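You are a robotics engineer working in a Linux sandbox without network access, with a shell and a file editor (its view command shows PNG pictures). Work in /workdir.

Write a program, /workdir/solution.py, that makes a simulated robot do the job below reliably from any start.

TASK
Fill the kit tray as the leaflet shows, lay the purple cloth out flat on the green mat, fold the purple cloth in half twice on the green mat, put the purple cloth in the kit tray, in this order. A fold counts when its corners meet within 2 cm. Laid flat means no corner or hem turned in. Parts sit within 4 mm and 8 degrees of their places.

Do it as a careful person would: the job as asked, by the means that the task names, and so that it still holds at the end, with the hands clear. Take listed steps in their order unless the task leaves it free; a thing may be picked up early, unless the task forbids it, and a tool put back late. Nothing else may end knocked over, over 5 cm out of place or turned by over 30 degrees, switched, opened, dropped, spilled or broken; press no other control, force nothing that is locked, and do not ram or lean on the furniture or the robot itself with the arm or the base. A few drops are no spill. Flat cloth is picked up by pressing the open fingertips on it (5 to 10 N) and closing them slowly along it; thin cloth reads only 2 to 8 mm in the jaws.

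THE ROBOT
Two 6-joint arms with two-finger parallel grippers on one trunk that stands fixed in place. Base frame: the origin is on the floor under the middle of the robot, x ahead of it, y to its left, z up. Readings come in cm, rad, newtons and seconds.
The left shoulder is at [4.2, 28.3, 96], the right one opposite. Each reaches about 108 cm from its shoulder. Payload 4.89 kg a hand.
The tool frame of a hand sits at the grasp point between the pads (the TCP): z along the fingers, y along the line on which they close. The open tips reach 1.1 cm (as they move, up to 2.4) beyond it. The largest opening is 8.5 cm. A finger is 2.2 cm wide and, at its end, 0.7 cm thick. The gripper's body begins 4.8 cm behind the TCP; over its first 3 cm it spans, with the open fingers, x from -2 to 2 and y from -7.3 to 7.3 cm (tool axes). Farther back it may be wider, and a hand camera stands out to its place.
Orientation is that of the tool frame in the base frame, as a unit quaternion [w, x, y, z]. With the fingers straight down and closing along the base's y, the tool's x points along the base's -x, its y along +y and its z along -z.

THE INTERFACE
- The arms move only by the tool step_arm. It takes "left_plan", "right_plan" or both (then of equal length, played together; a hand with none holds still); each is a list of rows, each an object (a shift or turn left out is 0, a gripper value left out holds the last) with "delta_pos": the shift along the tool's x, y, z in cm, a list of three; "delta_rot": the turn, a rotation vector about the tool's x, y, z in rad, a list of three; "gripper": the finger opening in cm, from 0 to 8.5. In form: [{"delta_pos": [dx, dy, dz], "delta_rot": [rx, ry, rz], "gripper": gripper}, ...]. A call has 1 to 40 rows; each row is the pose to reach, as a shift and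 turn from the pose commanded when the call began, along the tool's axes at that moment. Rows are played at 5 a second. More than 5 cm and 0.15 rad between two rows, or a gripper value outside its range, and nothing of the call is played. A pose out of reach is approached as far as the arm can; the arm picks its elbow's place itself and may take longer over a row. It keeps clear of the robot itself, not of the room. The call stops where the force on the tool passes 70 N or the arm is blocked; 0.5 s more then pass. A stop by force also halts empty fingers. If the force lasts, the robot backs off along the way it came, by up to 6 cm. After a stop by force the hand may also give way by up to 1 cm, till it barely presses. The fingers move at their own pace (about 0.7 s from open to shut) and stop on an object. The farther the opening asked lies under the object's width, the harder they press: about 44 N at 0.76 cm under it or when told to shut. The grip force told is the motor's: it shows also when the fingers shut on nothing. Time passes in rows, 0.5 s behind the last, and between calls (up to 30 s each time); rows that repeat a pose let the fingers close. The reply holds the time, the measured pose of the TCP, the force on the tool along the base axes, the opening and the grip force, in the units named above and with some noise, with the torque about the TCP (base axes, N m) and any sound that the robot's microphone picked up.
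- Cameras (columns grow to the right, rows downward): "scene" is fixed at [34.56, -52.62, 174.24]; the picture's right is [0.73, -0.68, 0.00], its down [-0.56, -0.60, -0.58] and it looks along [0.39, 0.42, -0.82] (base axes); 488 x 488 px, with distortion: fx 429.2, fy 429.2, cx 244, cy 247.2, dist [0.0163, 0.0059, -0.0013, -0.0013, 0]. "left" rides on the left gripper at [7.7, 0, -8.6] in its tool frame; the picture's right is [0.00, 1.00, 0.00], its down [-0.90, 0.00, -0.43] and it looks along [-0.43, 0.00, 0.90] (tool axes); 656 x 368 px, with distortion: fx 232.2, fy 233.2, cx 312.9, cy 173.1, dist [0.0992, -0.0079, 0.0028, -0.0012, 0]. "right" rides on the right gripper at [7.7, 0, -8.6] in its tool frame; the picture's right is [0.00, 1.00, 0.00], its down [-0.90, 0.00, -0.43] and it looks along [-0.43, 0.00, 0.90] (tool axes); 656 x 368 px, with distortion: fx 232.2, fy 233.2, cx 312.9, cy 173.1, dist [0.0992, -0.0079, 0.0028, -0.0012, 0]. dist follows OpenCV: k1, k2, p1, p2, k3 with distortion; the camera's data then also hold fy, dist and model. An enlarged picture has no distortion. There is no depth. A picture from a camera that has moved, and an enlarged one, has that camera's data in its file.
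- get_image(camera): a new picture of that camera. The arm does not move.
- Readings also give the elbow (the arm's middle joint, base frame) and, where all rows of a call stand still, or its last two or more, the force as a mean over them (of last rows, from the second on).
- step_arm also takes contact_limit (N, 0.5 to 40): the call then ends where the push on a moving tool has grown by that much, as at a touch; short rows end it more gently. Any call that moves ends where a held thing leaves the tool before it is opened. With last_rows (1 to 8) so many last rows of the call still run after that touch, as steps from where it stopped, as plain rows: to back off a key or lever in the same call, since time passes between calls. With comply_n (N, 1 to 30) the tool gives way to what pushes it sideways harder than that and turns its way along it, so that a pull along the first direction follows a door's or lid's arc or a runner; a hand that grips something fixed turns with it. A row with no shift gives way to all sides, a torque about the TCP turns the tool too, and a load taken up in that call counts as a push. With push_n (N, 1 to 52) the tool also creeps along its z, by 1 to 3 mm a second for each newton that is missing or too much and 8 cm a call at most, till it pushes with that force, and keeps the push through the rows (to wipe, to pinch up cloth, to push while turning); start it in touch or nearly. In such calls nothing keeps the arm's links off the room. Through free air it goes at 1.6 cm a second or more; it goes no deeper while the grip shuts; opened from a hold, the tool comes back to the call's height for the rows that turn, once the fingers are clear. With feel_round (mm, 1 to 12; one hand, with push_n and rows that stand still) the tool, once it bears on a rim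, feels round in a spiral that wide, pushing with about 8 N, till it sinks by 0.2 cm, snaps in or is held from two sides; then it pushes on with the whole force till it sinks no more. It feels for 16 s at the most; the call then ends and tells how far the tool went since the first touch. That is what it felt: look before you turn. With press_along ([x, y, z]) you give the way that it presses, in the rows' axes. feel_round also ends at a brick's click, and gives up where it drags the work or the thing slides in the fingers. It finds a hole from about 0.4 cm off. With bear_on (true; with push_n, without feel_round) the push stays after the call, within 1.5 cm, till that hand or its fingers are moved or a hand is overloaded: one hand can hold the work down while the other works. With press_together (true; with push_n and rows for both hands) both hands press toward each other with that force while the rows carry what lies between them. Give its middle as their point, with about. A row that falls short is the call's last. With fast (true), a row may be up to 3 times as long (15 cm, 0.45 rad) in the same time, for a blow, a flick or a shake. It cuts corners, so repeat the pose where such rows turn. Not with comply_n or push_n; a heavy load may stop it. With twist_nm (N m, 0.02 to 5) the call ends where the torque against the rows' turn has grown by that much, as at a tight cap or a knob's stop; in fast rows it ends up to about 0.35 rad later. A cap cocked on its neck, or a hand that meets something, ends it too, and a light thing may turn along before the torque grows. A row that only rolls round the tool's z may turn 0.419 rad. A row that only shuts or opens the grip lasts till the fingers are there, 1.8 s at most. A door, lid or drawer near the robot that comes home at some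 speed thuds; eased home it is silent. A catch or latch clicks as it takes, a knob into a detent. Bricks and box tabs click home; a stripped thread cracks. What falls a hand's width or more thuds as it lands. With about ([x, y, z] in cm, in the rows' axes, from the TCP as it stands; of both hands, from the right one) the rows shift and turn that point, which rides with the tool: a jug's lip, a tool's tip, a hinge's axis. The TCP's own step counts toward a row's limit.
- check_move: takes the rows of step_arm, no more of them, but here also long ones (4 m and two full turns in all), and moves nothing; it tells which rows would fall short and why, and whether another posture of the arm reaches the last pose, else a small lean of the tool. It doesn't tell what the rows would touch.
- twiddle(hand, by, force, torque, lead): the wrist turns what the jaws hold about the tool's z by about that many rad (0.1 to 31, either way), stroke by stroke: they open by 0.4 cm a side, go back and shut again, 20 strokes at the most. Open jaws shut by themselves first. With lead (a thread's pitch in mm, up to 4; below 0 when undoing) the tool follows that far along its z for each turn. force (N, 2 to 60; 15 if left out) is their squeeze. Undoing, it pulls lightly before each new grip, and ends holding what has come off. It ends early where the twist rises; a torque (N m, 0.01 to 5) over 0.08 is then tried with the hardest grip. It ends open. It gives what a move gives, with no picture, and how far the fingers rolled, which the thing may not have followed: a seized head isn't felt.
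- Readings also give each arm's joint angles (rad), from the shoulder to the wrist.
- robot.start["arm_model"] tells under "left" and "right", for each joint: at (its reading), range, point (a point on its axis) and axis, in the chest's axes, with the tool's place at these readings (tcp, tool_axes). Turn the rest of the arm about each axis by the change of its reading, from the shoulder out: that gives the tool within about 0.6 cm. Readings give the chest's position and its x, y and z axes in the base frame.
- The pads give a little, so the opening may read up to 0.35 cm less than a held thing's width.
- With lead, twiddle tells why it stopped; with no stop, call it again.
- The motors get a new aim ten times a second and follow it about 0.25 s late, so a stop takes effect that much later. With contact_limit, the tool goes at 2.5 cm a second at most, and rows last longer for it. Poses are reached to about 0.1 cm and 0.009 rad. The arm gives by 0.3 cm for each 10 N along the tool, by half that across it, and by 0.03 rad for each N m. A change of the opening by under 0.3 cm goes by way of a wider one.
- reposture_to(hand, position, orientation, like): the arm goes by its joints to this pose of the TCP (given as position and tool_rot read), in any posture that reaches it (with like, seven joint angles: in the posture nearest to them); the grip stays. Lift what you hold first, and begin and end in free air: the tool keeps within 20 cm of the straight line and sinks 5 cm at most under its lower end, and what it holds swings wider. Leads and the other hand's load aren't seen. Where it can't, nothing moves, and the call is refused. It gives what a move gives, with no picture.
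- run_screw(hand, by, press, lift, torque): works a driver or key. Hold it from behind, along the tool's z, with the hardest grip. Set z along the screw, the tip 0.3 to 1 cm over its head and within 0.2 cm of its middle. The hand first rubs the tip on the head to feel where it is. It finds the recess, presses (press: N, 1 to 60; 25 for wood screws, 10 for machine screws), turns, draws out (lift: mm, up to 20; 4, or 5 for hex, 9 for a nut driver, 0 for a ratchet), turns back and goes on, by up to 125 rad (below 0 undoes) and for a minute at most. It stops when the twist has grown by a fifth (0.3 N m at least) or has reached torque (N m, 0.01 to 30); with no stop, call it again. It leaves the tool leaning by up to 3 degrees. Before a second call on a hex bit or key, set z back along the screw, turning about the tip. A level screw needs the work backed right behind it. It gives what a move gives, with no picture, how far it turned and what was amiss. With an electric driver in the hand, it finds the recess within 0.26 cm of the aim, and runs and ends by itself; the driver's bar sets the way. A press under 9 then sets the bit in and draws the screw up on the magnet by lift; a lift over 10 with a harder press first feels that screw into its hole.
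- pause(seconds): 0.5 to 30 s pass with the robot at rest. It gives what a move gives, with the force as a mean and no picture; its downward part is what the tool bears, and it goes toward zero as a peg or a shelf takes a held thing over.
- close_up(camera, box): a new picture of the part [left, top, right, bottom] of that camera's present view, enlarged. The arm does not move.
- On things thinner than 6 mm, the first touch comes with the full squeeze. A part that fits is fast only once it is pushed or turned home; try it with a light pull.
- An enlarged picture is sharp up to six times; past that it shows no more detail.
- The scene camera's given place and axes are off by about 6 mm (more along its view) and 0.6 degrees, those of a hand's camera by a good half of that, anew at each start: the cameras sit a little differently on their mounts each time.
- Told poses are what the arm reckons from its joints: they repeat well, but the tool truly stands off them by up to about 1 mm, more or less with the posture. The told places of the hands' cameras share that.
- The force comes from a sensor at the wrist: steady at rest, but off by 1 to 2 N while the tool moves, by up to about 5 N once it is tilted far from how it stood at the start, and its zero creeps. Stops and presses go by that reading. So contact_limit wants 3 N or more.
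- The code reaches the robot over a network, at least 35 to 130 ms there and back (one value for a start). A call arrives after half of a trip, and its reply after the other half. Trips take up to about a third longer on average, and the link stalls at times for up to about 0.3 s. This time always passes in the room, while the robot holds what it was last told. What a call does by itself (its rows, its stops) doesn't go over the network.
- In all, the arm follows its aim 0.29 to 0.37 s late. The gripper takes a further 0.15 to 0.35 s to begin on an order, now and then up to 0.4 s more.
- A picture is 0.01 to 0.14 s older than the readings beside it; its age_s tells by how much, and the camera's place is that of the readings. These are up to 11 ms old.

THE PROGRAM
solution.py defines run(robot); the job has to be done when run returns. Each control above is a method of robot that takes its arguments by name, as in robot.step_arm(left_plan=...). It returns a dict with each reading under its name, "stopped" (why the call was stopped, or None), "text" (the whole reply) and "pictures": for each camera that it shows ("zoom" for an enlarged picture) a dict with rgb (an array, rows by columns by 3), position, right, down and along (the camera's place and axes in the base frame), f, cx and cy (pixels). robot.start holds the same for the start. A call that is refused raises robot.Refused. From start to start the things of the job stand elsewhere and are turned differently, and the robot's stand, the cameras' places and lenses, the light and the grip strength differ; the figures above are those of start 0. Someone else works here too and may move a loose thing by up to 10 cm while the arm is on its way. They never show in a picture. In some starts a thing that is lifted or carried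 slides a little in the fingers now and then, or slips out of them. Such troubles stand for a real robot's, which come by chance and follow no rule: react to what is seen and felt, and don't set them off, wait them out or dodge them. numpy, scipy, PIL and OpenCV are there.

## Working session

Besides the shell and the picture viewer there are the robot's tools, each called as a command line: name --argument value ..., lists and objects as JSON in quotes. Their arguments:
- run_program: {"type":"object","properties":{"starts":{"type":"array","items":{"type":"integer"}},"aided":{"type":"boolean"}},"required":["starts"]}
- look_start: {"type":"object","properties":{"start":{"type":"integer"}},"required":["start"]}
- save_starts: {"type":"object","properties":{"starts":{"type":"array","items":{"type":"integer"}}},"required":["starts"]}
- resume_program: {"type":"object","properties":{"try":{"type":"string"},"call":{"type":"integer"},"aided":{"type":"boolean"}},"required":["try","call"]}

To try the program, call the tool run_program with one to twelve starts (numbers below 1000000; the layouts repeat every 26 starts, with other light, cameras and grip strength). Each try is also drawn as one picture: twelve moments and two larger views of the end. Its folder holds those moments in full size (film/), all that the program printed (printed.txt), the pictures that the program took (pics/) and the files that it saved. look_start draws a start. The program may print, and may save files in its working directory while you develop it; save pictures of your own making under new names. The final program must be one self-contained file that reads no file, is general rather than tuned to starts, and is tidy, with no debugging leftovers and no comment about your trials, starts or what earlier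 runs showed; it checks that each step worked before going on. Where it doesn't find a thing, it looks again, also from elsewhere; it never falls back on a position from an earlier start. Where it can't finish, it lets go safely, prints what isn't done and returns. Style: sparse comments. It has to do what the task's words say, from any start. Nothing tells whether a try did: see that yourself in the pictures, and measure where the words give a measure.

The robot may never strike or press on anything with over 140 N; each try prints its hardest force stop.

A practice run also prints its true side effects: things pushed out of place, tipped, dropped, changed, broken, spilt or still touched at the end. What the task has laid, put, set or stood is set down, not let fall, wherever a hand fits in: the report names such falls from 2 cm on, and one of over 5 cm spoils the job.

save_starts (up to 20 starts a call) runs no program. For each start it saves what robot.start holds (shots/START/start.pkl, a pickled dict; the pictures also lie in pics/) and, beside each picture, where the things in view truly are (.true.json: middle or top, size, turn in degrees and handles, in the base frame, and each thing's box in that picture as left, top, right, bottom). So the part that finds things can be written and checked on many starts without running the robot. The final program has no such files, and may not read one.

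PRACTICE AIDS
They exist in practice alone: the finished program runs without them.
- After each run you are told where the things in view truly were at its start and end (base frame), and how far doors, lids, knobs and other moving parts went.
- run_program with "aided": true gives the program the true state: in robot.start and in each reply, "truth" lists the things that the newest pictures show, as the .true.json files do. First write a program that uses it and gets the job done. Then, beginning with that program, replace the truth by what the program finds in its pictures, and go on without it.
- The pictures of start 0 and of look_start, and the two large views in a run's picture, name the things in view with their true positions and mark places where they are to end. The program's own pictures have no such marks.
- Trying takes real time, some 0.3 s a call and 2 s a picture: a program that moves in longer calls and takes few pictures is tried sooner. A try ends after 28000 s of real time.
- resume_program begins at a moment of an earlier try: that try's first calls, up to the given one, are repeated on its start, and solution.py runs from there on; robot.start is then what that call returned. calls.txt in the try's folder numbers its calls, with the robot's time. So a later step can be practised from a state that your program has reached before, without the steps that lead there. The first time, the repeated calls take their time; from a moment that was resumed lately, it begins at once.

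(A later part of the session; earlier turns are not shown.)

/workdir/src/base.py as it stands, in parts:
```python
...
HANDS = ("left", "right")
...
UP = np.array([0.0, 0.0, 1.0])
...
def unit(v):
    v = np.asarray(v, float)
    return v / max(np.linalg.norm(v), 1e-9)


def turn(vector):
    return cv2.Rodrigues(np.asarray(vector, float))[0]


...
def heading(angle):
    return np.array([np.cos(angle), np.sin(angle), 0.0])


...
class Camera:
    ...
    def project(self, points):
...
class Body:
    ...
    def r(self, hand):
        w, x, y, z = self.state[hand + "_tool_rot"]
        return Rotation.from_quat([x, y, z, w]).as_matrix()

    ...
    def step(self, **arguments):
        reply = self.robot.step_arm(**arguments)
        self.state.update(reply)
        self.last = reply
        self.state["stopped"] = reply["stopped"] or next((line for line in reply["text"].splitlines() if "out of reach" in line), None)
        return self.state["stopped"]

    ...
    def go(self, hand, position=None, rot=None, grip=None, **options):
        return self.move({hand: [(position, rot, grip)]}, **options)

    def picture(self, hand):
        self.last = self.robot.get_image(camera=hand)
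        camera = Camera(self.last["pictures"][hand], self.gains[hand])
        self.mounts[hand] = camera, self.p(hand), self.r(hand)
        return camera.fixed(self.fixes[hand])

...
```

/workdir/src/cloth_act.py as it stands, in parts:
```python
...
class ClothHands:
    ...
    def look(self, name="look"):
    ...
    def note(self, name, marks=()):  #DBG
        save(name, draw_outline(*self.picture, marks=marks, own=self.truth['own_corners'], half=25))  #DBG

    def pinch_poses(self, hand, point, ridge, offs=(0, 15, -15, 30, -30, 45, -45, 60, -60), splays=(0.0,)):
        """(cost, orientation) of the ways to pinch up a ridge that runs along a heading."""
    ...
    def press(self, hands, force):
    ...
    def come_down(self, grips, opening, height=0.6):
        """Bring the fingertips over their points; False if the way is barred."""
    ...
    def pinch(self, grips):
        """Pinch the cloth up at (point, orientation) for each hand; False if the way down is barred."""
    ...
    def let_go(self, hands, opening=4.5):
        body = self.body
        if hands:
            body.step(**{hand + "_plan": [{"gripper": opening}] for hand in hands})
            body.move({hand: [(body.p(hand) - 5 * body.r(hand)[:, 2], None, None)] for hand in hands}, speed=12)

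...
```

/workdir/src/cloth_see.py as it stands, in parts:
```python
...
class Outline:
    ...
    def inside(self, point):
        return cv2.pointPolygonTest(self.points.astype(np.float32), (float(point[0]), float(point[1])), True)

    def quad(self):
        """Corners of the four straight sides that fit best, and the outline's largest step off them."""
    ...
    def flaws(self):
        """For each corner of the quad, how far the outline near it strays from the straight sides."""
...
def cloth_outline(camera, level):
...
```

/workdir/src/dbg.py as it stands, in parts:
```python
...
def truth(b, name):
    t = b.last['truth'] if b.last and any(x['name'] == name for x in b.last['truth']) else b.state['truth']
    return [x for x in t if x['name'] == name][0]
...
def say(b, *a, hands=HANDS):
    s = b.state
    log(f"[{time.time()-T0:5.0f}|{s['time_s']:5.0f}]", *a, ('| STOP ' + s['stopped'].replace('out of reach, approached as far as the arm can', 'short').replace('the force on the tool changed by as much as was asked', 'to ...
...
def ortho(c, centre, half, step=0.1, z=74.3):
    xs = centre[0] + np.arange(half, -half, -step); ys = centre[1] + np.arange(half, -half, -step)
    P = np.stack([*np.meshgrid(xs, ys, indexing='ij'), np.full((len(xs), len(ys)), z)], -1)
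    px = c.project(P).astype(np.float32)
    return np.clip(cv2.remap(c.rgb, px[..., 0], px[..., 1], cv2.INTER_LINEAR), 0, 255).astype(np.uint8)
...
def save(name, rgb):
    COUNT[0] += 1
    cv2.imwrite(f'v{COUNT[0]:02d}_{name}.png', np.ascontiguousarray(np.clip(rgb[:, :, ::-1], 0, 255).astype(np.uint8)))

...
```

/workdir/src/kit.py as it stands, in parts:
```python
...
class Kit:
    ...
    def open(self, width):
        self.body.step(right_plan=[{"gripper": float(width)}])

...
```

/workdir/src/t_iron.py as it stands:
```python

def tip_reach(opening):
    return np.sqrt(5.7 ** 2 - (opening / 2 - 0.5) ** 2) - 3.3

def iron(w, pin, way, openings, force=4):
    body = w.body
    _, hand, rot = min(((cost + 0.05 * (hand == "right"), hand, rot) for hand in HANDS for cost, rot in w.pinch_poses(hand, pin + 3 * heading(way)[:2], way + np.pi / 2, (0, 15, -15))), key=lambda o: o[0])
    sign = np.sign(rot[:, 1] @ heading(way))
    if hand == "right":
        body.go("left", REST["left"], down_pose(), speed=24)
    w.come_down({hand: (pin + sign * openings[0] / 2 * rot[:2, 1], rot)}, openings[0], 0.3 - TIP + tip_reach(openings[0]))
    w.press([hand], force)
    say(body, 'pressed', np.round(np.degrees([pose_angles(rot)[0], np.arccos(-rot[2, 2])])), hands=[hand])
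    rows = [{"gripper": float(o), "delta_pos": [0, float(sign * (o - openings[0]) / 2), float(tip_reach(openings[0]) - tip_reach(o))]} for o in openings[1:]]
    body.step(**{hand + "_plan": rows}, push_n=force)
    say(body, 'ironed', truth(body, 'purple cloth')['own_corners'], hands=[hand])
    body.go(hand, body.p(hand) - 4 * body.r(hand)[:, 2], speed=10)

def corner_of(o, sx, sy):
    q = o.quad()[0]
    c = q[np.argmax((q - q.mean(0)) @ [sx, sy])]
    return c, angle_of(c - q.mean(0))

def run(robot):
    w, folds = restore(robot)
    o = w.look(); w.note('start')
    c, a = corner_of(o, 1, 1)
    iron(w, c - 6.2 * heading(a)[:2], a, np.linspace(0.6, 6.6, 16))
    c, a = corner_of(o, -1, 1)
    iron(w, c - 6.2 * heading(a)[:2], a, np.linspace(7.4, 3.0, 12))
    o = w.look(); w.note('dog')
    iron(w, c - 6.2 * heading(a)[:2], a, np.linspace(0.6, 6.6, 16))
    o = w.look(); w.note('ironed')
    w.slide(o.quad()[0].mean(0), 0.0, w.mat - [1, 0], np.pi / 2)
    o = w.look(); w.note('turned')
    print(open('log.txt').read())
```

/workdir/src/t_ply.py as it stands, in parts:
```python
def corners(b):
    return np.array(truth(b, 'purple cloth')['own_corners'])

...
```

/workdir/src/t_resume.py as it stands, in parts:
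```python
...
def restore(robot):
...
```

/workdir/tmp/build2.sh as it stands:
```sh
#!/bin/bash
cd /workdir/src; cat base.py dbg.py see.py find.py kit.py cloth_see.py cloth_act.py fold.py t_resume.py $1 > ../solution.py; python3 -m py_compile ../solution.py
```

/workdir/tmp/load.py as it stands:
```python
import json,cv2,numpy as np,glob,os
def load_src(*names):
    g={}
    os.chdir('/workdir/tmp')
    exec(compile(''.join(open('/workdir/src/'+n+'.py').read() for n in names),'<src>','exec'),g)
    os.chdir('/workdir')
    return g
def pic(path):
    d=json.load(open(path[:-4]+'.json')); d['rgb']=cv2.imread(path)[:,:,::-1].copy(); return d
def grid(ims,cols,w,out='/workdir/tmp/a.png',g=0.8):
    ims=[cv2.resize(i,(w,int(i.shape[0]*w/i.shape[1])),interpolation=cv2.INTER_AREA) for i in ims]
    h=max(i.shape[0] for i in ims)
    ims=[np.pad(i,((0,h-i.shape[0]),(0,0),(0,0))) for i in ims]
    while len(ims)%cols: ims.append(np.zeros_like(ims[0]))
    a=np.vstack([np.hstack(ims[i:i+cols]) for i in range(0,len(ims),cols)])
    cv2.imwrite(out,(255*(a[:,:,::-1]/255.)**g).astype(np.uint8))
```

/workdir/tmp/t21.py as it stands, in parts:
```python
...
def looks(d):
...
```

View /workdir/tmp/m.png

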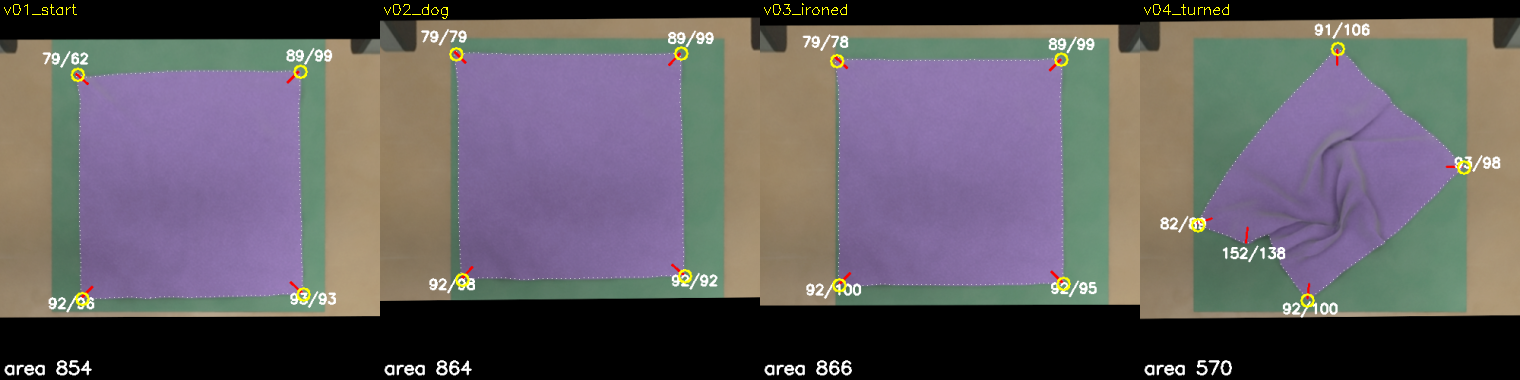

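```bash
cd /workdir && python3 - <<'E'
s=open('src/t_iron.py').read()
s=s.replace('''    if hand == "right":
        body.go("left"''','''    rot = turn(-TILT * heading(way + np.pi / 2)) @ rot
    if hand == "right":
        body.go("left"''')
s=s.replace("def tip_reach","TILT = 0.035\ndef tip_reach")
s=s[:s.index("def run(")]+'''def run(robot):
    w, folds = restore(robot)
    o = w.look(); w.note('start')
    for sx, sy, f in ((1, 1, 5), (1, -1, 7)):
        c, a = corner_of(o, sx, sy)
        iron(w, c - 6.0 * heading(a)[:2], a, np.linspace(0.6, 6.6, 16), f)
    o = w.look(); w.note('ironed')
    print(open('log.txt').read())
'''
open('src/t_iron.py','w').write(s)
E
tmp/build2.sh t_iron.py
cat > tmp/t23.py <<'E'
import sys; sys.path.insert(0,'/workdir/tmp')
from t21 import *
import pickle
rows=[]
for d in sum([glob.glob(f'runs/{n}_start*') for n in sys.argv[1:]],[]):
    for k in looks(d):
        if k.area>815 and k.own[:,2].min()>73.8:
            c=Camera(pic(k.file)); o=cloth_outline(c,74.3); q=o.quad()[0]
            for j in range(4):
                p=k.own[np.argmin(np.linalg.norm(k.own[:,:2]-q[j],axis=1))]
                diag=unit(q[j]-q.mean(0)); cut=-((o.points-q[j])@diag).max()
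                tip=min(o.tips,key=lambda t:np.linalg.norm(t.point-q[j]))
                g_=c.image.mean(-1); 
                pts=np.array([q[j]+a*unit(q[j-1]-q[j])+b*unit(q[(j+1)%4]-q[j]) for a in np.arange(0,6,.15) for b in np.arange(0,6,.15)])
                ins=np.array([o.inside(x)>0.25 for x in pts]); near=np.linalg.norm(pts-q[j],axis=1)<4.2
                px=c.project(np.column_stack([pts,np.full(len(pts),74.3)])).astype(np.float32); v=cv2.remap(g_,px[None,:,0],px[None,:,1],cv2.INTER_LINEAR)[0]
                dark=1-np.percentile(v[ins&near],3)/np.median(v[ins]) if (ins&near).sum()>10 else 0
                rows.append((np.linalg.norm(p[:2]-q[j]),p[2]-74.3,o.flaws()[j],cut,np.degrees(tip.close),dark,int(d.split('start')[1]),k.t))
R=np.array(rows); np.save('tmp/corners.npy',R); np.set_printoptions(precision=2,suppress=True,linewidth=150)
for name,m in (('clean',(R[:,0]<1)&(R[:,1]<0.6)),('raised',(R[:,0]<1.2)&(R[:,1]>=0.6)),('mid',(R[:,0]>=1)&(R[:,0]<1.6)&(R[:,1]<0.6)),('tucked',(R[:,0]>=1.6)&(R[:,1]<0.6)),('top',(R[:,0]>=1.2)&(R[:,1]>=0.6))):
    print(name,m.sum()); print(np.percentile(R[m][:,2:6],[0,10,50,90,97,100],axis=0).T)
print(R[(R[:,0]>=1.6)&(R[:,1]<0.6)])
E
python3 tmp/t23.py 042
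```

```text
clean 164
[[  0.11   0.15   0.3    0.52   0.67   1.03]
 [ -0.35  -0.07   0.25   0.53   0.66   0.93]
 [ 74.04  90.89 100.32 109.15 122.82 132.37]
 [  0.01   0.02   0.03   0.07   0.1    0.13]]
raised 68
[[  0.12   0.21   0.35   0.58   0.76   0.85]
 [ -0.63  -0.33   0.12   0.72   0.82   1.02]
 [ 53.84  69.19  90.4  131.29 136.41 139.64]
 [  0.     0.02   0.05   0.19   0.27   0.34]]
mid 10
[[  0.3    0.48   0.54   0.73   0.74   0.75]
 [ -0.02   0.29   0.56   0.64   0.64   0.64]
 [ 97.68 100.42 119.19 123.62 123.82 123.91]
 [  0.02   0.03   0.08   0.12   0.2    0.23]]
tucked 24
[[  0.49   0.58   1.08   1.89   2.2    2.44]
 [ -0.54  -0.21   0.95   2.18   2.45   2.66]
 [103.3  109.31 130.2  135.63 143.66 146.04]
 [ -0.01   0.01   0.02   0.09   0.18   0.19]]
top 22
[[  0.34   0.37   0.47   1.03   1.36   1.42]
 [ -0.08   0.25   0.56   1.3    1.48   1.69]
 [ 97.71 102.6  126.25 131.38 133.12 135.33]
 [  0.04   0.06   0.22   0.32   0.48   0.51]]
[[   1.97    0.      1.33   -0.54  109.42    0.18   20.    443.  ]
 [   1.78    0.      1.16   -0.45  109.26    0.19   20.    472.  ]
 [   1.64    0.      1.04   -0.41  103.3     0.11   10.    697.  ]
 [   2.05    0.      0.82    0.94  122.92    0.02    5.    519.  ]
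 [   1.95    0.      0.79    0.93  124.28    0.02    5.    534.  ]
 [   1.96    0.      0.78    0.98  134.8     0.02    5.    551.  ]
 [   1.94    0.      0.68    0.72  117.86    0.03    5.    567.  ]
 [   2.      0.      0.87    0.96  118.55    0.03    5.    584.  ]
 [   1.78   -0.2     0.78    0.93  125.47    0.04    5.    600.  ]
 [   1.68    0.      0.49    0.28  103.87    0.03    5.    615.  ]
 [   5.92    0.      2.44    2.66  135.33    0.01   14.    538.  ]
 [   5.37    0.      1.95    2.36  130.25    0.02   14.    556.  ]
 [   5.14    0.5     2.1     2.05  134.56    0.01   14.    722.  ]
 [   4.73    0.      1.75    1.91  142.59    0.02   14.    741.  ]
 [   4.22    0.      1.56    2.21  135.3     0.02   14.   1108.  ]
 [   4.09    0.      1.5     2.14  135.76    0.02   14.   1130.  ]
 [   3.96    0.3     1.71    1.9   113.27    0.03   24.    478.  ]
 [   3.37    0.      1.12    1.43  123.14    0.03   24.    496.  ]
 [   4.06    0.      1.52    1.82  134.59    0.02   17.    758.  ]
 [   4.8     0.2     1.59    1.49  135.11   -0.01   17.    776.  ]
 [   2.6     0.      0.54    0.38  132.71    0.02   17.    794.  ]
 [   2.77    0.4     0.5     0.64  146.04    0.02   17.    809.  ]
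 [   1.69    0.      0.87    0.59  133.28    0.03    0.    772.  ]
 [   2.06    0.      0.93    0.77  130.15    0.03    0.    801.  ]]
```

resume_program --try "042_start23" --call 258 --aided true

```text
start 23: the program ran to its end; ended at 476 s after 21 calls; force stops 0; side effects: none; picture: runs/056_start23/film.png
truly, at the start (base frame, cm): kit tray middle [86.1, -3.1, 75.9], turned 150.0 degrees; foam block middle [78.4, -29.2, 76.1], turned -171.0 degrees; blue spray bottle middle [69.4, -47.8, 78.8], turned 34.0 degrees; green refill bottle middle [83.3, -53.3, 78.1], turned 23.0 degrees; yellow swab tube middle [101.0, -41.7, 77.6], turned 137.0 degrees; red lens brush middle [95.4, -33.9, 77.9], turned -68.0 degrees; purple cloth middle [80.2, 43.7, 76.1], its own corners [[70.9, 47.3, 74.1], [78.3, 43.6, 74.1], [77.0, 39.4, 77.4], [87.1, 55.4, 74.1]], 27% lying open; green mat top [81.5, 16.5, 74.2], turned -90.0 degrees; kit tray top [87.6, -0.5, 74.5], turned 150.0 degrees
truly, at the end (base frame, cm): kit tray middle [80.5, -39.6, 75.7], turned 150.0 degrees; foam block middle [75.0, -49.0, 76.5], turned 149.0 degrees; blue spray bottle middle [81.4, -52.9, 80.8], turned 8.0 degrees; green refill bottle middle [76.8, -50.1, 80.1], turned 1.0 degrees; yellow swab tube middle [72.3, -47.4, 79.6], turned 108.0 degrees; red lens brush middle [68.2, -45.0, 79.9], turned -105.0 degrees; purple cloth middle [80.2, 16.3, 74.4], its own corners [[65.8, 1.4, 74.3], [65.2, 30.5, 74.3], [94.4, 31.2, 74.9], [95.1, 1.9, 74.3]], 98% lying open; green mat top [81.5, 16.5, 74.2], turned -90.0 degrees; kit tray top [82.0, -37.0, 74.3], turned 150.0 degrees
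resumed 042_start23 443.6
[    7|  445] look [[65.8, 1.4, 74.3], [65.2, 30.5, 74.3], [94.7, 31.1, 75.0], [95.1, 1.8, 74.3]] 0.98 75.1 area 855 off 0.37 sides [29.47, 29.15, 29.5, 28.82] flaws [0.14, 0.16, 0.23, 0.36] 
[   16|  451] pressed [-45.   2.]  | l p[90.8, 27.0, 76.7] F[-1.5, 0.5, 5.2] o0.59 g0.9
[   27|  455] ironed [[65.8, 1.4, 74.3], [65.2, 30.5, 74.3], [94.3, 31.0, 75.0], [95.1, 1.8, 74.3]]  | l p[92.8, 29.0, 76.1] F[-1.6, -1.1, 5.0] o6.71 g2.6
[   40|  465] pressed [47. 21.]  | r p[91.3, 6.1, 77.0] F[-1.3, -1.4, 7.7] o0.59 g0.1
[   52|  468] ironed [[65.8, 1.4, 74.3], [65.2, 30.5, 74.3], [94.4, 31.2, 74.9], [94.9, 2.0, 74.3]]  | r p[93.6, 4.4, 76.4] F[-1.3, 0.9, 6.7] o6.71 g2.4
[   64|  476] look [[65.8, 1.4, 74.3], [65.2, 30.5, 74.3], [94.4, 31.2, 74.9], [95.1, 1.9, 74.3]] 0.98 74.9 area 855 off 0.36 sides [29.4, 29.14, 29.55, 28.83] flaws [0.14, 0.16, 0.19, 0.36]
```

```bash
cd /workdir && cat > tmp/t24.py <<'E'
import sys; sys.path.insert(0,'/workdir/tmp')
from t21 import *
for d in sorted(glob.glob('runs/%s_start*'%sys.argv[1]),key=lambda d:int(d.split('start')[1])):
    L=looks(d)
    if sys.argv[2:] and d.split('start')[1] not in sys.argv[2:]: continue
    print(d.split('_')[1])
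    for j in range(4): print('  ',' '.join('%3s'%('h' if k.own[j,2]<73.7 else '.' if k.own[j,2]<74.6 else '%.1f'%(k.own[j,2]-74.3)) for k in L))
    print('  ',' '.join('%3s'%(k.act[:2]) for k in L))
    print('  ',' '.join('%3d'%(k.open*100) for k in L))
E
python3 tmp/t24.py 042 5 7 14 20 23 24
```

```text
start5
   1.3 0.3   .   .   .   .   .   .   .   .   .   .   .   .   .   . 0.6 0.7 0.9 0.9   .   . 0.4 1.2 2.2   . 2.4
     .   . 0.4   .   .   .   h   .   .   .   .   .   .   .   .   . 1.1 1.7   .   . 0.3   .   . 0.7   .   .   .
     . 0.8 0.8 1.9 1.4 1.3   h 1.4 1.3 1.4 1.4 1.3 0.9 1.3 1.9 2.7   h 1.7   h 1.6 1.7   .   .   .   . 1.2 1.4
     .   .   . 1.0   .   .   .   .   .   .   .   .   .   .   . 0.3   h   .   h   .   . 0.5 0.5   . 0.4 0.9 3.8
        -n  +n  -W  +n  NE  s[  CO  s[  CO  s[  CO  s[  -W  -n  +W  s[  NE  s[  FO  FO          -n  +n  -n  +n
    23  33  39  63  76  94  86  99 100  98  98  97  98  96  74  56  67  94  87  98  49  26  26  38  39  69  49
start7
   1.2 0.8 0.4 1.5 0.3   h 0.3   .   . 0.5   . 1.6 0.7 0.7 0.8 0.8 0.5 0.5 0.5 0.6   .   . 1.0   .   . 3.0   h   .   h   .   .   .   . 1.7 0.3
     .   . 1.3 3.1 0.6   h 0.6 0.6 0.6 0.6 0.6 0.9 0.9   h 0.9 0.9 0.9 0.9 0.5 0.8 1.0   .   . 2.0 2.1   . 0.3 0.3 0.4 0.3   . 0.3 0.3 1.1 1.5
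   2.2   . 2.4 0.5 0.7 0.4 0.4 0.5 0.4   . 1.7 0.8   .   h   .   .   .   .   .   .   .   . 1.1 0.3 1.6 1.8 2.0 2.1 2.1 2.1 2.1 2.1 2.1   . 0.5
     .   . 3.9 2.6   .   .   .   .   .   .   . 1.2 1.4 1.2 1.2 2.1 2.0 2.1 2.1 2.1   .   . 2.5 0.5   . 0.9   h   .   h   .   .   .   .   .   .
        +n  -n  +n  NE  s[  LE  BA  -W          +n  NE  s[  CO  CO  s[  CO  s[  FO      -n      +n  -n  +W  s[  NE  s[  LE  s[  BA  FO  FO    
    31  44  74  46  83  73  83  85  85  76  31  41  95  85  96  97  99  97  99  97  52  34  28  27  44  55  68  92  85  95  98  95  95  49  27
start14
   0.8 1.7   .   . 0.6   h   .   h   .   . 1.8   h   .   h   .   .   . 1.0 0.4 1.0 1.4   .   . 0.4 0.6 0.7 0.6 0.6 0.9 0.9 1.0
     .   . 1.1 1.1 0.5   h 1.1   h 1.1 1.1 1.8   h 1.3   h 1.3 1.3 1.3 1.6   .   . 0.4 1.3   . 1.2 0.7   h 0.7 0.7 1.6 1.6 1.7
   0.4   . 0.4 0.5 0.8 0.6 0.5 0.7 0.6 0.3 0.5 0.7 0.6 0.8 0.8 0.6 0.7   .   . 1.3 0.3   .   . 2.5   .   h   .   .   h   .   .
     .   .   .   . 1.2 1.2   .   .   .   . 0.4   . 0.8   . 0.5   .   . 0.5 2.1 0.8 2.3   .   . 2.2   .   .   .   .   h   .   .
        +n  +W  -W  +W  s[  NE  s[  CO  -n  +W  s[  NE  s[  CO  CO  FO  FO      +n  -n      +n  -W  NE  BA  CO  +W  s[  CO  s[
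    36  50  63  62  77  63  91  87  96  98  52  67  90  87  97  98 100  49  30  22  33  19  33  47  92  87  96  98  69  96  97
start20
   0.9 0.4   .   h   .   .   .   .   . 0.3   h 0.6 1.1 1.0 0.7 0.7 0.7 0.5 0.7 0.6 0.8   . 0.3 0.6   . 0.8   h   . 0.6   . 2.7   .   .
     . 1.1   . 1.0 1.0 1.0 1.0 1.0 1.1   . 1.0 1.0   . 0.8 0.8   h 1.2 1.0 1.2 1.0 1.2 1.5 1.8 1.1   . 0.3   .   . 0.7 1.1 2.9   . 0.7
   2.0 0.3   .   .   .   .   .   .   .   .   .   .   .   . 1.2   h   .   .   .   .   . 0.6   . 2.8 1.8 0.3   .   . 0.5   . 3.4   .   .
     .   .   .   h   .   .   .   .   .   .   h   .   . 1.0   .   .   .   .   .   .   . 0.4   . 0.4 0.8 0.9   h 0.5 1.0   . 0.6 0.4   .
        +n  NE  s[  LE  BA  CO  s[  -W  NE  s[  FO      -W  NE  BA  LE  BA  CO  s[  FO  FO      +n  -n  +W  s[  FO  FO          +n  -n
    26  41  82  74  83  84  96  97  96  90  82  98  50  36  80  85  97  98  96  98  97  50  26  31  39  48  68  97  51  27  20  28  43
start23
     .   . 2.8   h   .   h   .   . 0.7 0.3   .   .   .   h   .   h   .   .   h   . 0.3   . 3.2 0.3 3.2   .
     . 3.3   .   h   .   h   .   . 0.6   . 2.5 1.2   .   .   .   .   .   .   .   .   . 0.4 3.2 0.9 2.3 1.4
   3.1 0.4 0.4 0.7 0.5 0.7 0.7   .   . 0.7 2.8 2.5 3.0 2.1   . 1.0 0.9 0.8 0.9 0.8   .   . 1.2 3.1 0.3   .
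     .   .   .   .   .   .   .   .   .   . 0.5   .   .   .   .   h   .   .   h   .   .   . 2.4   .   .   .
        -n  +W  s[  NE  s[  FO  FO      +n  +W      +W  s[  NE  s[  -W  NE  s[  FO  FO      +n  -n  +n  -W
    27  37  50  67  90  89  98  50  28  25  36  37  34  73  89  85  97  83  73  98  49  27  34  54  46  77
start24
   1.3 0.5 3.0   h   .   h   .   .   .   . 1.8   . 3.0 3.5 2.4 2.4   .   .   .   .   .   .   . 1.2 4.8
     .   .   .   . 1.6   . 0.3   . 0.7 0.4 0.6   . 2.0 2.0   .   . 2.1 2.1 2.1 1.9   .   . 1.0 1.9 1.1
   1.7   .   .   .   .   .   .   .   .   .   .   . 0.3 2.5 1.6 1.5 0.8   h 0.5 0.5 1.4 1.4 1.6 1.4 2.3
     .   . 0.5   h   .   h   .   .   .   . 1.3   . 0.6 1.8 2.1 2.3   h   h   .   .   . 0.8   . 3.1   .
        -W  +W  s[  NE  s[  CO  -W  +n  -n  +n      -n  +W  s[  -W  NE  BA  CO  FO                    
    24  25  64  65  87  86  98 100  77  75  44  67  39  28  40  42  86  83  95  98  50  33  39  31  18
```

```bash
cd /workdir && python3 - <<'E'
s=open('src/t_iron.py').read()
s=s[:s.index("def run(")]+'''def stamp(w, point, way, force, rows=10):
    body = w.body
    _, hand, rot = min(((cost + 0.05 * (hand == "right"), hand, rot) for hand in HANDS for cost, rot in w.pinch_poses(hand, point, way, (0, 15, -15))), key=lambda o: o[0])
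    w.come_down({hand: (point, rot)}, 0.6, 0.3)
    w.press([hand], force)
    body.step(**{hand + "_plan": [{}] * rows}, push_n=force)
    say(body, 'stamped', truth(body, 'purple cloth')['own_corners'], hands=[hand])
    body.go(hand, body.p(hand) - 4 * body.r(hand)[:, 2], speed=10)
    body.step(**{hand + "_plan": [{}] * 3})
    say(body, 'off', truth(body, 'purple cloth')['own_corners'], hands=[])

def run(robot):
    w, folds = restore(robot)
    body = w.body
    o = w.look(); w.note('start')
    c, a = corner_of(o, 1, 1)
    stamp(w, c - 1.6 * heading(a)[:2], a, 25)
    stamp(w, c - 3.6 * heading(a)[:2], a, 25)
    c, a = corner_of(o, -1, 1)
    point = c - 2.8 * heading(a)[:2]
    rot = min(w.pinch_poses('left', point, a), key=lambda o: o[0])[1]
    w.pinch({'left': (point, rot)})
    body.go('left', body.p('left') + 3 * UP)
    robot.pause(seconds=10)
    say(body, 'held', truth(body, 'purple cloth')['own_corners'], hands=[])
    body.go('left', body.p('left') - 3 * UP)
    w.let_go(['left'])
    o = w.look(); w.note('pinched')
    save('corner', ortho(w.picture[0], c - 2.5 * heading(a)[:2], 6, 0.03))
    iron(w, c - 6.0 * heading(a)[:2], a, np.linspace(0.6, 6.6, 16), 6)
    o = w.look(); w.note('ironed')
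    print(open('log.txt').read())
'''
open('src/t_iron.py','w').write(s)
E
tmp/build2.sh t_iron.py; grep -n "SLIP\|set down\|carry" runs/042_start8/log.txt | head -5 | cut -c1-330; tail -32 runs/042_start8/log.txt | cut -c1-300
```

```text
58:[  312|  193] set down [ 91.62 -55.92  76.46] | STOP row 3 (right hand): touch | r p[92.0, -56.2, 82.0] F[0.0, -0.5, 0.6] o2.52 g29.6
102:[  961|  399] carry | STOP row 2 (right hand): touch (hand on the other arm) | l p[76.6, 2.4, 108.6] F[-0.4, -1.2, 1.3] o0.36 g9.0 | r p[76.6, -9.3, 108.9] F[1.1, 0.3, -1.5] o0.23 g30.1
114:[ 1235|  458] carry | STOP row 3 (left hand): touch | l p[76.5, 9.7, 108.6] F[0.4, -3.3, 0.2] o0.29 g30.0 | r p[76.5, -16.9, 108.5] F[0.5, 2.6, -1.2] o0.23 g30.5
128:[ 1495|  528] carry | STOP row 4 (right hand): touch | l p[76.5, 8.7, 108.6] F[-0.1, -3.1, 0.5] o0.23 g18.2 | r p[76.6, -15.8, 108.6] F[0.0, 2.3, -0.2] o0.23 g29.8
138:[ 1641|  600] carry | STOP row 4 (left hand): touch | l p[85.2, 9.2, 94.5] F[1.0, -2.0, 0.0] o0.23 g30.0 | r p[85.2, -16.6, 94.5] F[-0.2, 1.7, -0.6] o0.23 g29.5
[ 2731|  915] pinched [[44.0, 0.0]]  | l p[82.5, -3.2, 78.5] F[0.9, 0.0, 0.7] o0.29 g18.6
[ 2737|  917] carry | STOP row 5 (left hand): the held thing left the tool | l p[82.8, -3.0, 89.4] F[1.7, -1.0, -0.1] o0.0 g5.6 | r p[56.0, -37.9, 104.0] F[0.6, -0.3, -0.3] o5.04 g0.0
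[ 2737|  917] set down [] | STOP row 5 (left hand): the held thing left the tool | l p[82.8, -3.0, 89.4] F[1.7, -1.0, -0.1] o0.0 g5.6 | r p[56.0, -37.9, 104.0] F[0.6, -0.3, -0.3] o5.04 g0.0
[ 2751|  926] look [[77.4, 6.2, 76.5], [79.0, -0.7, 77.1], [85.7, -2.5, 74.3], [84.0, -9.6, 76.1]] 0.19 80.0 area 163 off 2.58 sides [12.58, 8.92, 14.4, 17.06] flaws [1.17, 0.98, 2.79, 1.58] 
[ 2809|  943] pinched [[16.0, 0.0]]  | l p[83.3, -3.4, 78.3] F[0.4, -0.8, 0.5] o0.29 g7.6
[ 2818|  945] carry | STOP row 6 (left hand): the held thing left the tool | l p[83.7, -3.3, 91.3] F[1.5, -0.3, 0.1] o0.04 g0.0 | r p[56.1, -38.0, 103.9] F[0.1, -0.4, -0.3] o4.56 g0.0
[ 2818|  945] set down ['left'] | STOP row 6 (left hand): the held thing left the tool | l p[83.7, -3.3, 91.3] F[1.5, -0.3, 0.1] o0.04 g0.0 | r p[56.1, -38.0, 103.9] F[0.1, -0.4, -0.3] o4.56 g0.0
[ 2839|  960] look [[76.5, 7.1, 75.6], [79.9, 0.4, 76.0], [86.3, -3.1, 74.4], [82.9, -12.1, 74.5]] 0.19 80.6 area 165 off 2.37 sides [13.08, 11.38, 12.44, 16.02] flaws [1.32, 1.65, 2.36, 1.79] 
[ 2915|  979] pinched [[39.0, 5.0]]  | l p[84.4, -4.6, 78.3] F[-1.2, -1.0, -0.9] o0.33 g29.7
[ 2924|  981] carry | STOP row 6 (left hand): the held thing left the tool | l p[84.7, -4.6, 92.4] F[2.4, -1.1, -1.0] o0.0 g24.4 | r p[56.2, -38.0, 103.8] F[1.1, -0.3, -1.4] o4.56 g0.0
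[ 2924|  981] set down [] | STOP row 6 (left hand): the held thing left the tool | l p[84.7, -4.6, 92.4] F[2.4, -1.1, -1.0] o0.0 g24.4 | r p[56.2, -38.0, 103.8] F[1.1, -0.3, -1.4] o4.56 g0.0
[ 2938|  991] look [[77.0, 6.9, 76.1], [80.7, -0.5, 75.0], [85.3, -2.2, 74.3], [81.8, -11.7, 74.3]] 0.19 80.1 area 164 off 2.04 sides [11.06, 12.45, 14.45, 15.35] flaws [1.21, 2.72, 1.59, 1.69] 
[ 2984| 1005] pinched [[42.0, 2.0]]  | l p[84.0, -4.3, 78.8] F[1.5, -0.4, 0.3] o0.4 g28.6
[ 2996| 1007] carry | STOP row 7 (left hand): the held thing left the tool | l p[84.1, -4.4, 96.8] F[1.4, -0.2, 0.1] o0.0 g11.2 | r p[56.1, -38.0, 103.9] F[0.4, -0.4, -0.1] o4.56 g0.1
[ 2996| 1007] set down [] | STOP row 7 (left hand): the held thing left the tool | l p[84.1, -4.4, 96.8] F[1.4, -0.2, 0.1] o0.0 g11.2 | r p[56.1, -38.0, 103.9] F[0.4, -0.4, -0.1] o4.56 g0.1
[ 3010| 1016] look [[76.3, 7.6, 75.1], [79.4, 1.5, 76.9], [86.5, -1.7, 74.7], [80.5, -10.9, 74.3]] 0.2 80.6 area 169 off 3.68 sides [14.3, 11.87, 10.65, 19.7] flaws [2.05, 1.71, 3.68, 2.09] 
[ 3059| 1031] pinched [[22.0, 14.0]]  | l p[85.8, -7.8, 78.6] F[1.1, -1.9, 0.3] o0.16 g30.0
[ 3070| 1034] carry | STOP row 9 (left hand): the held thing left the tool | l p[85.7, -9.6, 101.8] F[2.7, -0.4, -4.6] o0.0 g24.5 | r p[56.2, -38.0, 103.8] F[2.3, -0.4, -1.4] o4.56 g0.1
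[ 3070| 1034] set down [] | STOP row 9 (left hand): the held thing left the tool | l p[85.7, -9.6, 101.8] F[2.7, -0.4, -4.6] o0.0 g24.5 | r p[56.2, -38.0, 103.8] F[2.3, -0.4, -1.4] o4.56 g0.1
[ 3084| 1042] look [[73.7, 6.9, 74.6], [75.7, 2.0, 75.0], [88.0, -4.0, 74.3], [84.2, -8.1, 74.3]] 0.21 81.2 area 167 off 4.14 sides [12.87, 12.08, 9.71, 21.37] flaws [4.14, 1.25, 2.86, 2.17] 
[ 3118| 1057] pinched [[-68.0, 0.0]]  | l p[75.0, 4.4, 78.5] F[0.8, -0.2, 0.3] o0.23 g28.1
[ 3159| 1071] look [[81.6, 29.8, 75.0], [82.4, 4.4, 77.2], [87.2, -4.1, 75.1], [76.1, 2.4, 75.1]] 0.31 77.7 area 263 off 4.85 sides [9.5, 24.1, 15.19, 36.54] flaws [0.71, 4.07, 2.57, 0.76] 
   pair 0.71 [0.   0.44] [79. 23.] [76.  3.] 0.34
   pair 0.56 [0.03 0.44] [82. 30.] [76.  3.] None
   pair 0.22 [0.44 0.45] [76.  3.] [87. -4.] None
   pair 0.08 [0.02 0.03] [90. -1.] [82. 30.] None
   pair -0.59 [0.45 0.03] [87. -4.] [82. 30.] None
[ 3235| 1093] pinched [[-11.0, 0.0], [29.0, 0.0]]  | l p[80.8, 22.9, 78.5] F[1.9, -0.7, 0.2] o0.0 g9.8 | r p[78.9, 3.9, 78.6] F[0.4, -0.5, -0.9] o0.23 g11.6
[ 3294| 1107] pinched [[-11.0, 0.0]]  | l p[81.6, 22.5, 78.7] F[1.5, -1.5, 0.7] o0.2 g30.2
[ 3311| 1110] carry | STOP row 11 (right hand): the held thing left the tool | l p[76.8, 6.6, 107.0] F[1.0, -0.9, -1.1] o0.2 g29.9 | r p[76.7, -11.7, 107.1] F[0.8, -0.8, 0.0] o0.0 g0.1
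[ 3311| 1110] set down ['left'] | STOP row 11 (right hand): the held thing left the tool | l p[76.8, 6.6, 107.0] F[1.0, -0.9, -1.1] o0.2 g29.9 | r p[76.7, -11.7, 107.1] F[0.8, -0.8, 0.0] o0.0 g0.1
[ 3332| 1116] carry | STOP row 10 (left hand): the held thing left the tool | l p[82.2, -16.4, 121.6] F[0.9, -1.7, -3.5] o0.0 g25.0 | r p[56.0, -37.9, 104.1] F[0.8, -0.5, 0.5] o4.49 g0.2
```

resume_program --try "042_start23" --call 258 --aided true

```text
start 23: the program ran to its end; ended at 514 s after 44 calls; force stops 0; side effects: none; picture: runs/057_start23/film.png
truly, at the start (base frame, cm): kit tray middle [86.1, -3.1, 75.9], turned 150.0 degrees; foam block middle [78.4, -29.2, 76.1], turned -171.0 degrees; blue spray bottle middle [69.4, -47.8, 78.8], turned 34.0 degrees; green refill bottle middle [83.3, -53.3, 78.1], turned 23.0 degrees; yellow swab tube middle [101.0, -41.7, 77.6], turned 137.0 degrees; red lens brush middle [95.4, -33.9, 77.9], turned -68.0 degrees; purple cloth middle [80.2, 43.7, 76.1], its own corners [[70.9, 47.3, 74.1], [78.3, 43.6, 74.1], [77.0, 39.4, 77.4], [87.1, 55.4, 74.1]], 27% lying open; green mat top [81.5, 16.5, 74.2], turned -90.0 degrees; kit tray top [87.6, -0.5, 74.5], turned 150.0 degrees
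truly, at the end (base frame, cm): kit tray middle [80.5, -39.6, 75.7], turned 150.0 degrees; foam block middle [75.0, -49.0, 76.5], turned 149.0 degrees; blue spray bottle middle [81.4, -52.9, 80.8], turned 8.0 degrees; green refill bottle middle [76.8, -50.1, 80.1], turned 1.0 degrees; yellow swab tube middle [72.3, -47.4, 79.6], turned 108.0 degrees; red lens brush middle [68.2, -45.0, 79.9], turned -105.0 degrees; purple cloth middle [79.4, 17.3, 74.5], its own corners [[64.8, 3.3, 74.3], [64.8, 31.1, 74.3], [92.8, 32.5, 74.8], [94.5, 2.9, 74.3]], 94% lying open; green mat top [81.5, 16.5, 74.2], turned -90.0 degrees; kit tray top [82.0, -37.0, 74.3], turned 150.0 degrees
resumed 042_start23 443.6
[    6|  445] look [[65.8, 1.4, 74.3], [65.2, 30.5, 74.3], [94.7, 31.1, 75.0], [95.1, 1.8, 74.3]] 0.98 75.1 area 855 off 0.39 sides [29.46, 29.14, 29.55, 28.81] flaws [0.13, 0.2, 0.23, 0.36] 
[   20|  454] stamped [[65.8, 1.4, 74.3], [65.2, 30.5, 74.3], [94.7, 31.1, 74.2], [95.1, 1.8, 74.3]]  | l p[93.6, 29.8, 76.7] F[-6.6, 0.4, 23.6] o0.62 g0.9
[   23|  456] off [[65.8, 1.4, 74.3], [65.2, 30.5, 74.3], [94.6, 31.2, 74.8], [95.1, 1.8, 74.3]] 
[   37|  462] stamped [[65.8, 1.4, 74.3], [65.2, 30.5, 74.3], [94.7, 31.1, 74.8], [95.1, 1.8, 74.3]]  | l p[92.3, 28.4, 76.7] F[-5.8, -0.5, 24.4] o0.62 g0.8
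[   41|  465] off [[65.8, 1.4, 74.3], [65.2, 30.5, 74.3], [94.7, 31.2, 74.8], [95.1, 1.8, 74.3]] 
[   71|  480] pinched [[-44.0, 0.0]]  | l p[67.4, 28.8, 78.7] F[0.3, -0.3, -0.4] o0.16 g44.2
[   98|  480] held [[64.7, 3.6, 74.3], [66.7, 30.4, 77.1], [92.4, 32.6, 74.7], [94.5, 2.8, 74.3]] 
[  113|  499] look [[64.7, 3.5, 74.3], [65.5, 30.5, 75.0], [92.5, 32.5, 74.8], [94.5, 2.8, 74.3]] 0.91 77.2 area 790 off 1.1 sides [25.6, 27.07, 30.14, 29.89] flaws [1.13, 0.43, 0.31, 0.25] 
[  122|  505] pressed [46.  2.]  | l p[69.4, 26.8, 76.7] F[-1.3, -0.1, 6.8] o0.59 g0.0
[  134|  508] ironed [[64.8, 3.3, 74.3], [65.0, 30.9, 74.3], [92.8, 32.5, 74.8], [94.5, 2.9, 74.3]]  | l p[67.2, 28.9, 76.1] F[0.8, -1.4, 4.4] o6.67 g1.9
[  143|  514] look [[64.8, 3.3, 74.3], [64.8, 31.1, 74.3], [92.8, 32.5, 74.8], [94.5, 2.9, 74.3]] 0.94 76.3 area 813 off 0.88 sides [27.07, 27.87, 29.64, 29.49] flaws [0.92, 0.37, 0.26, 0.41]
```

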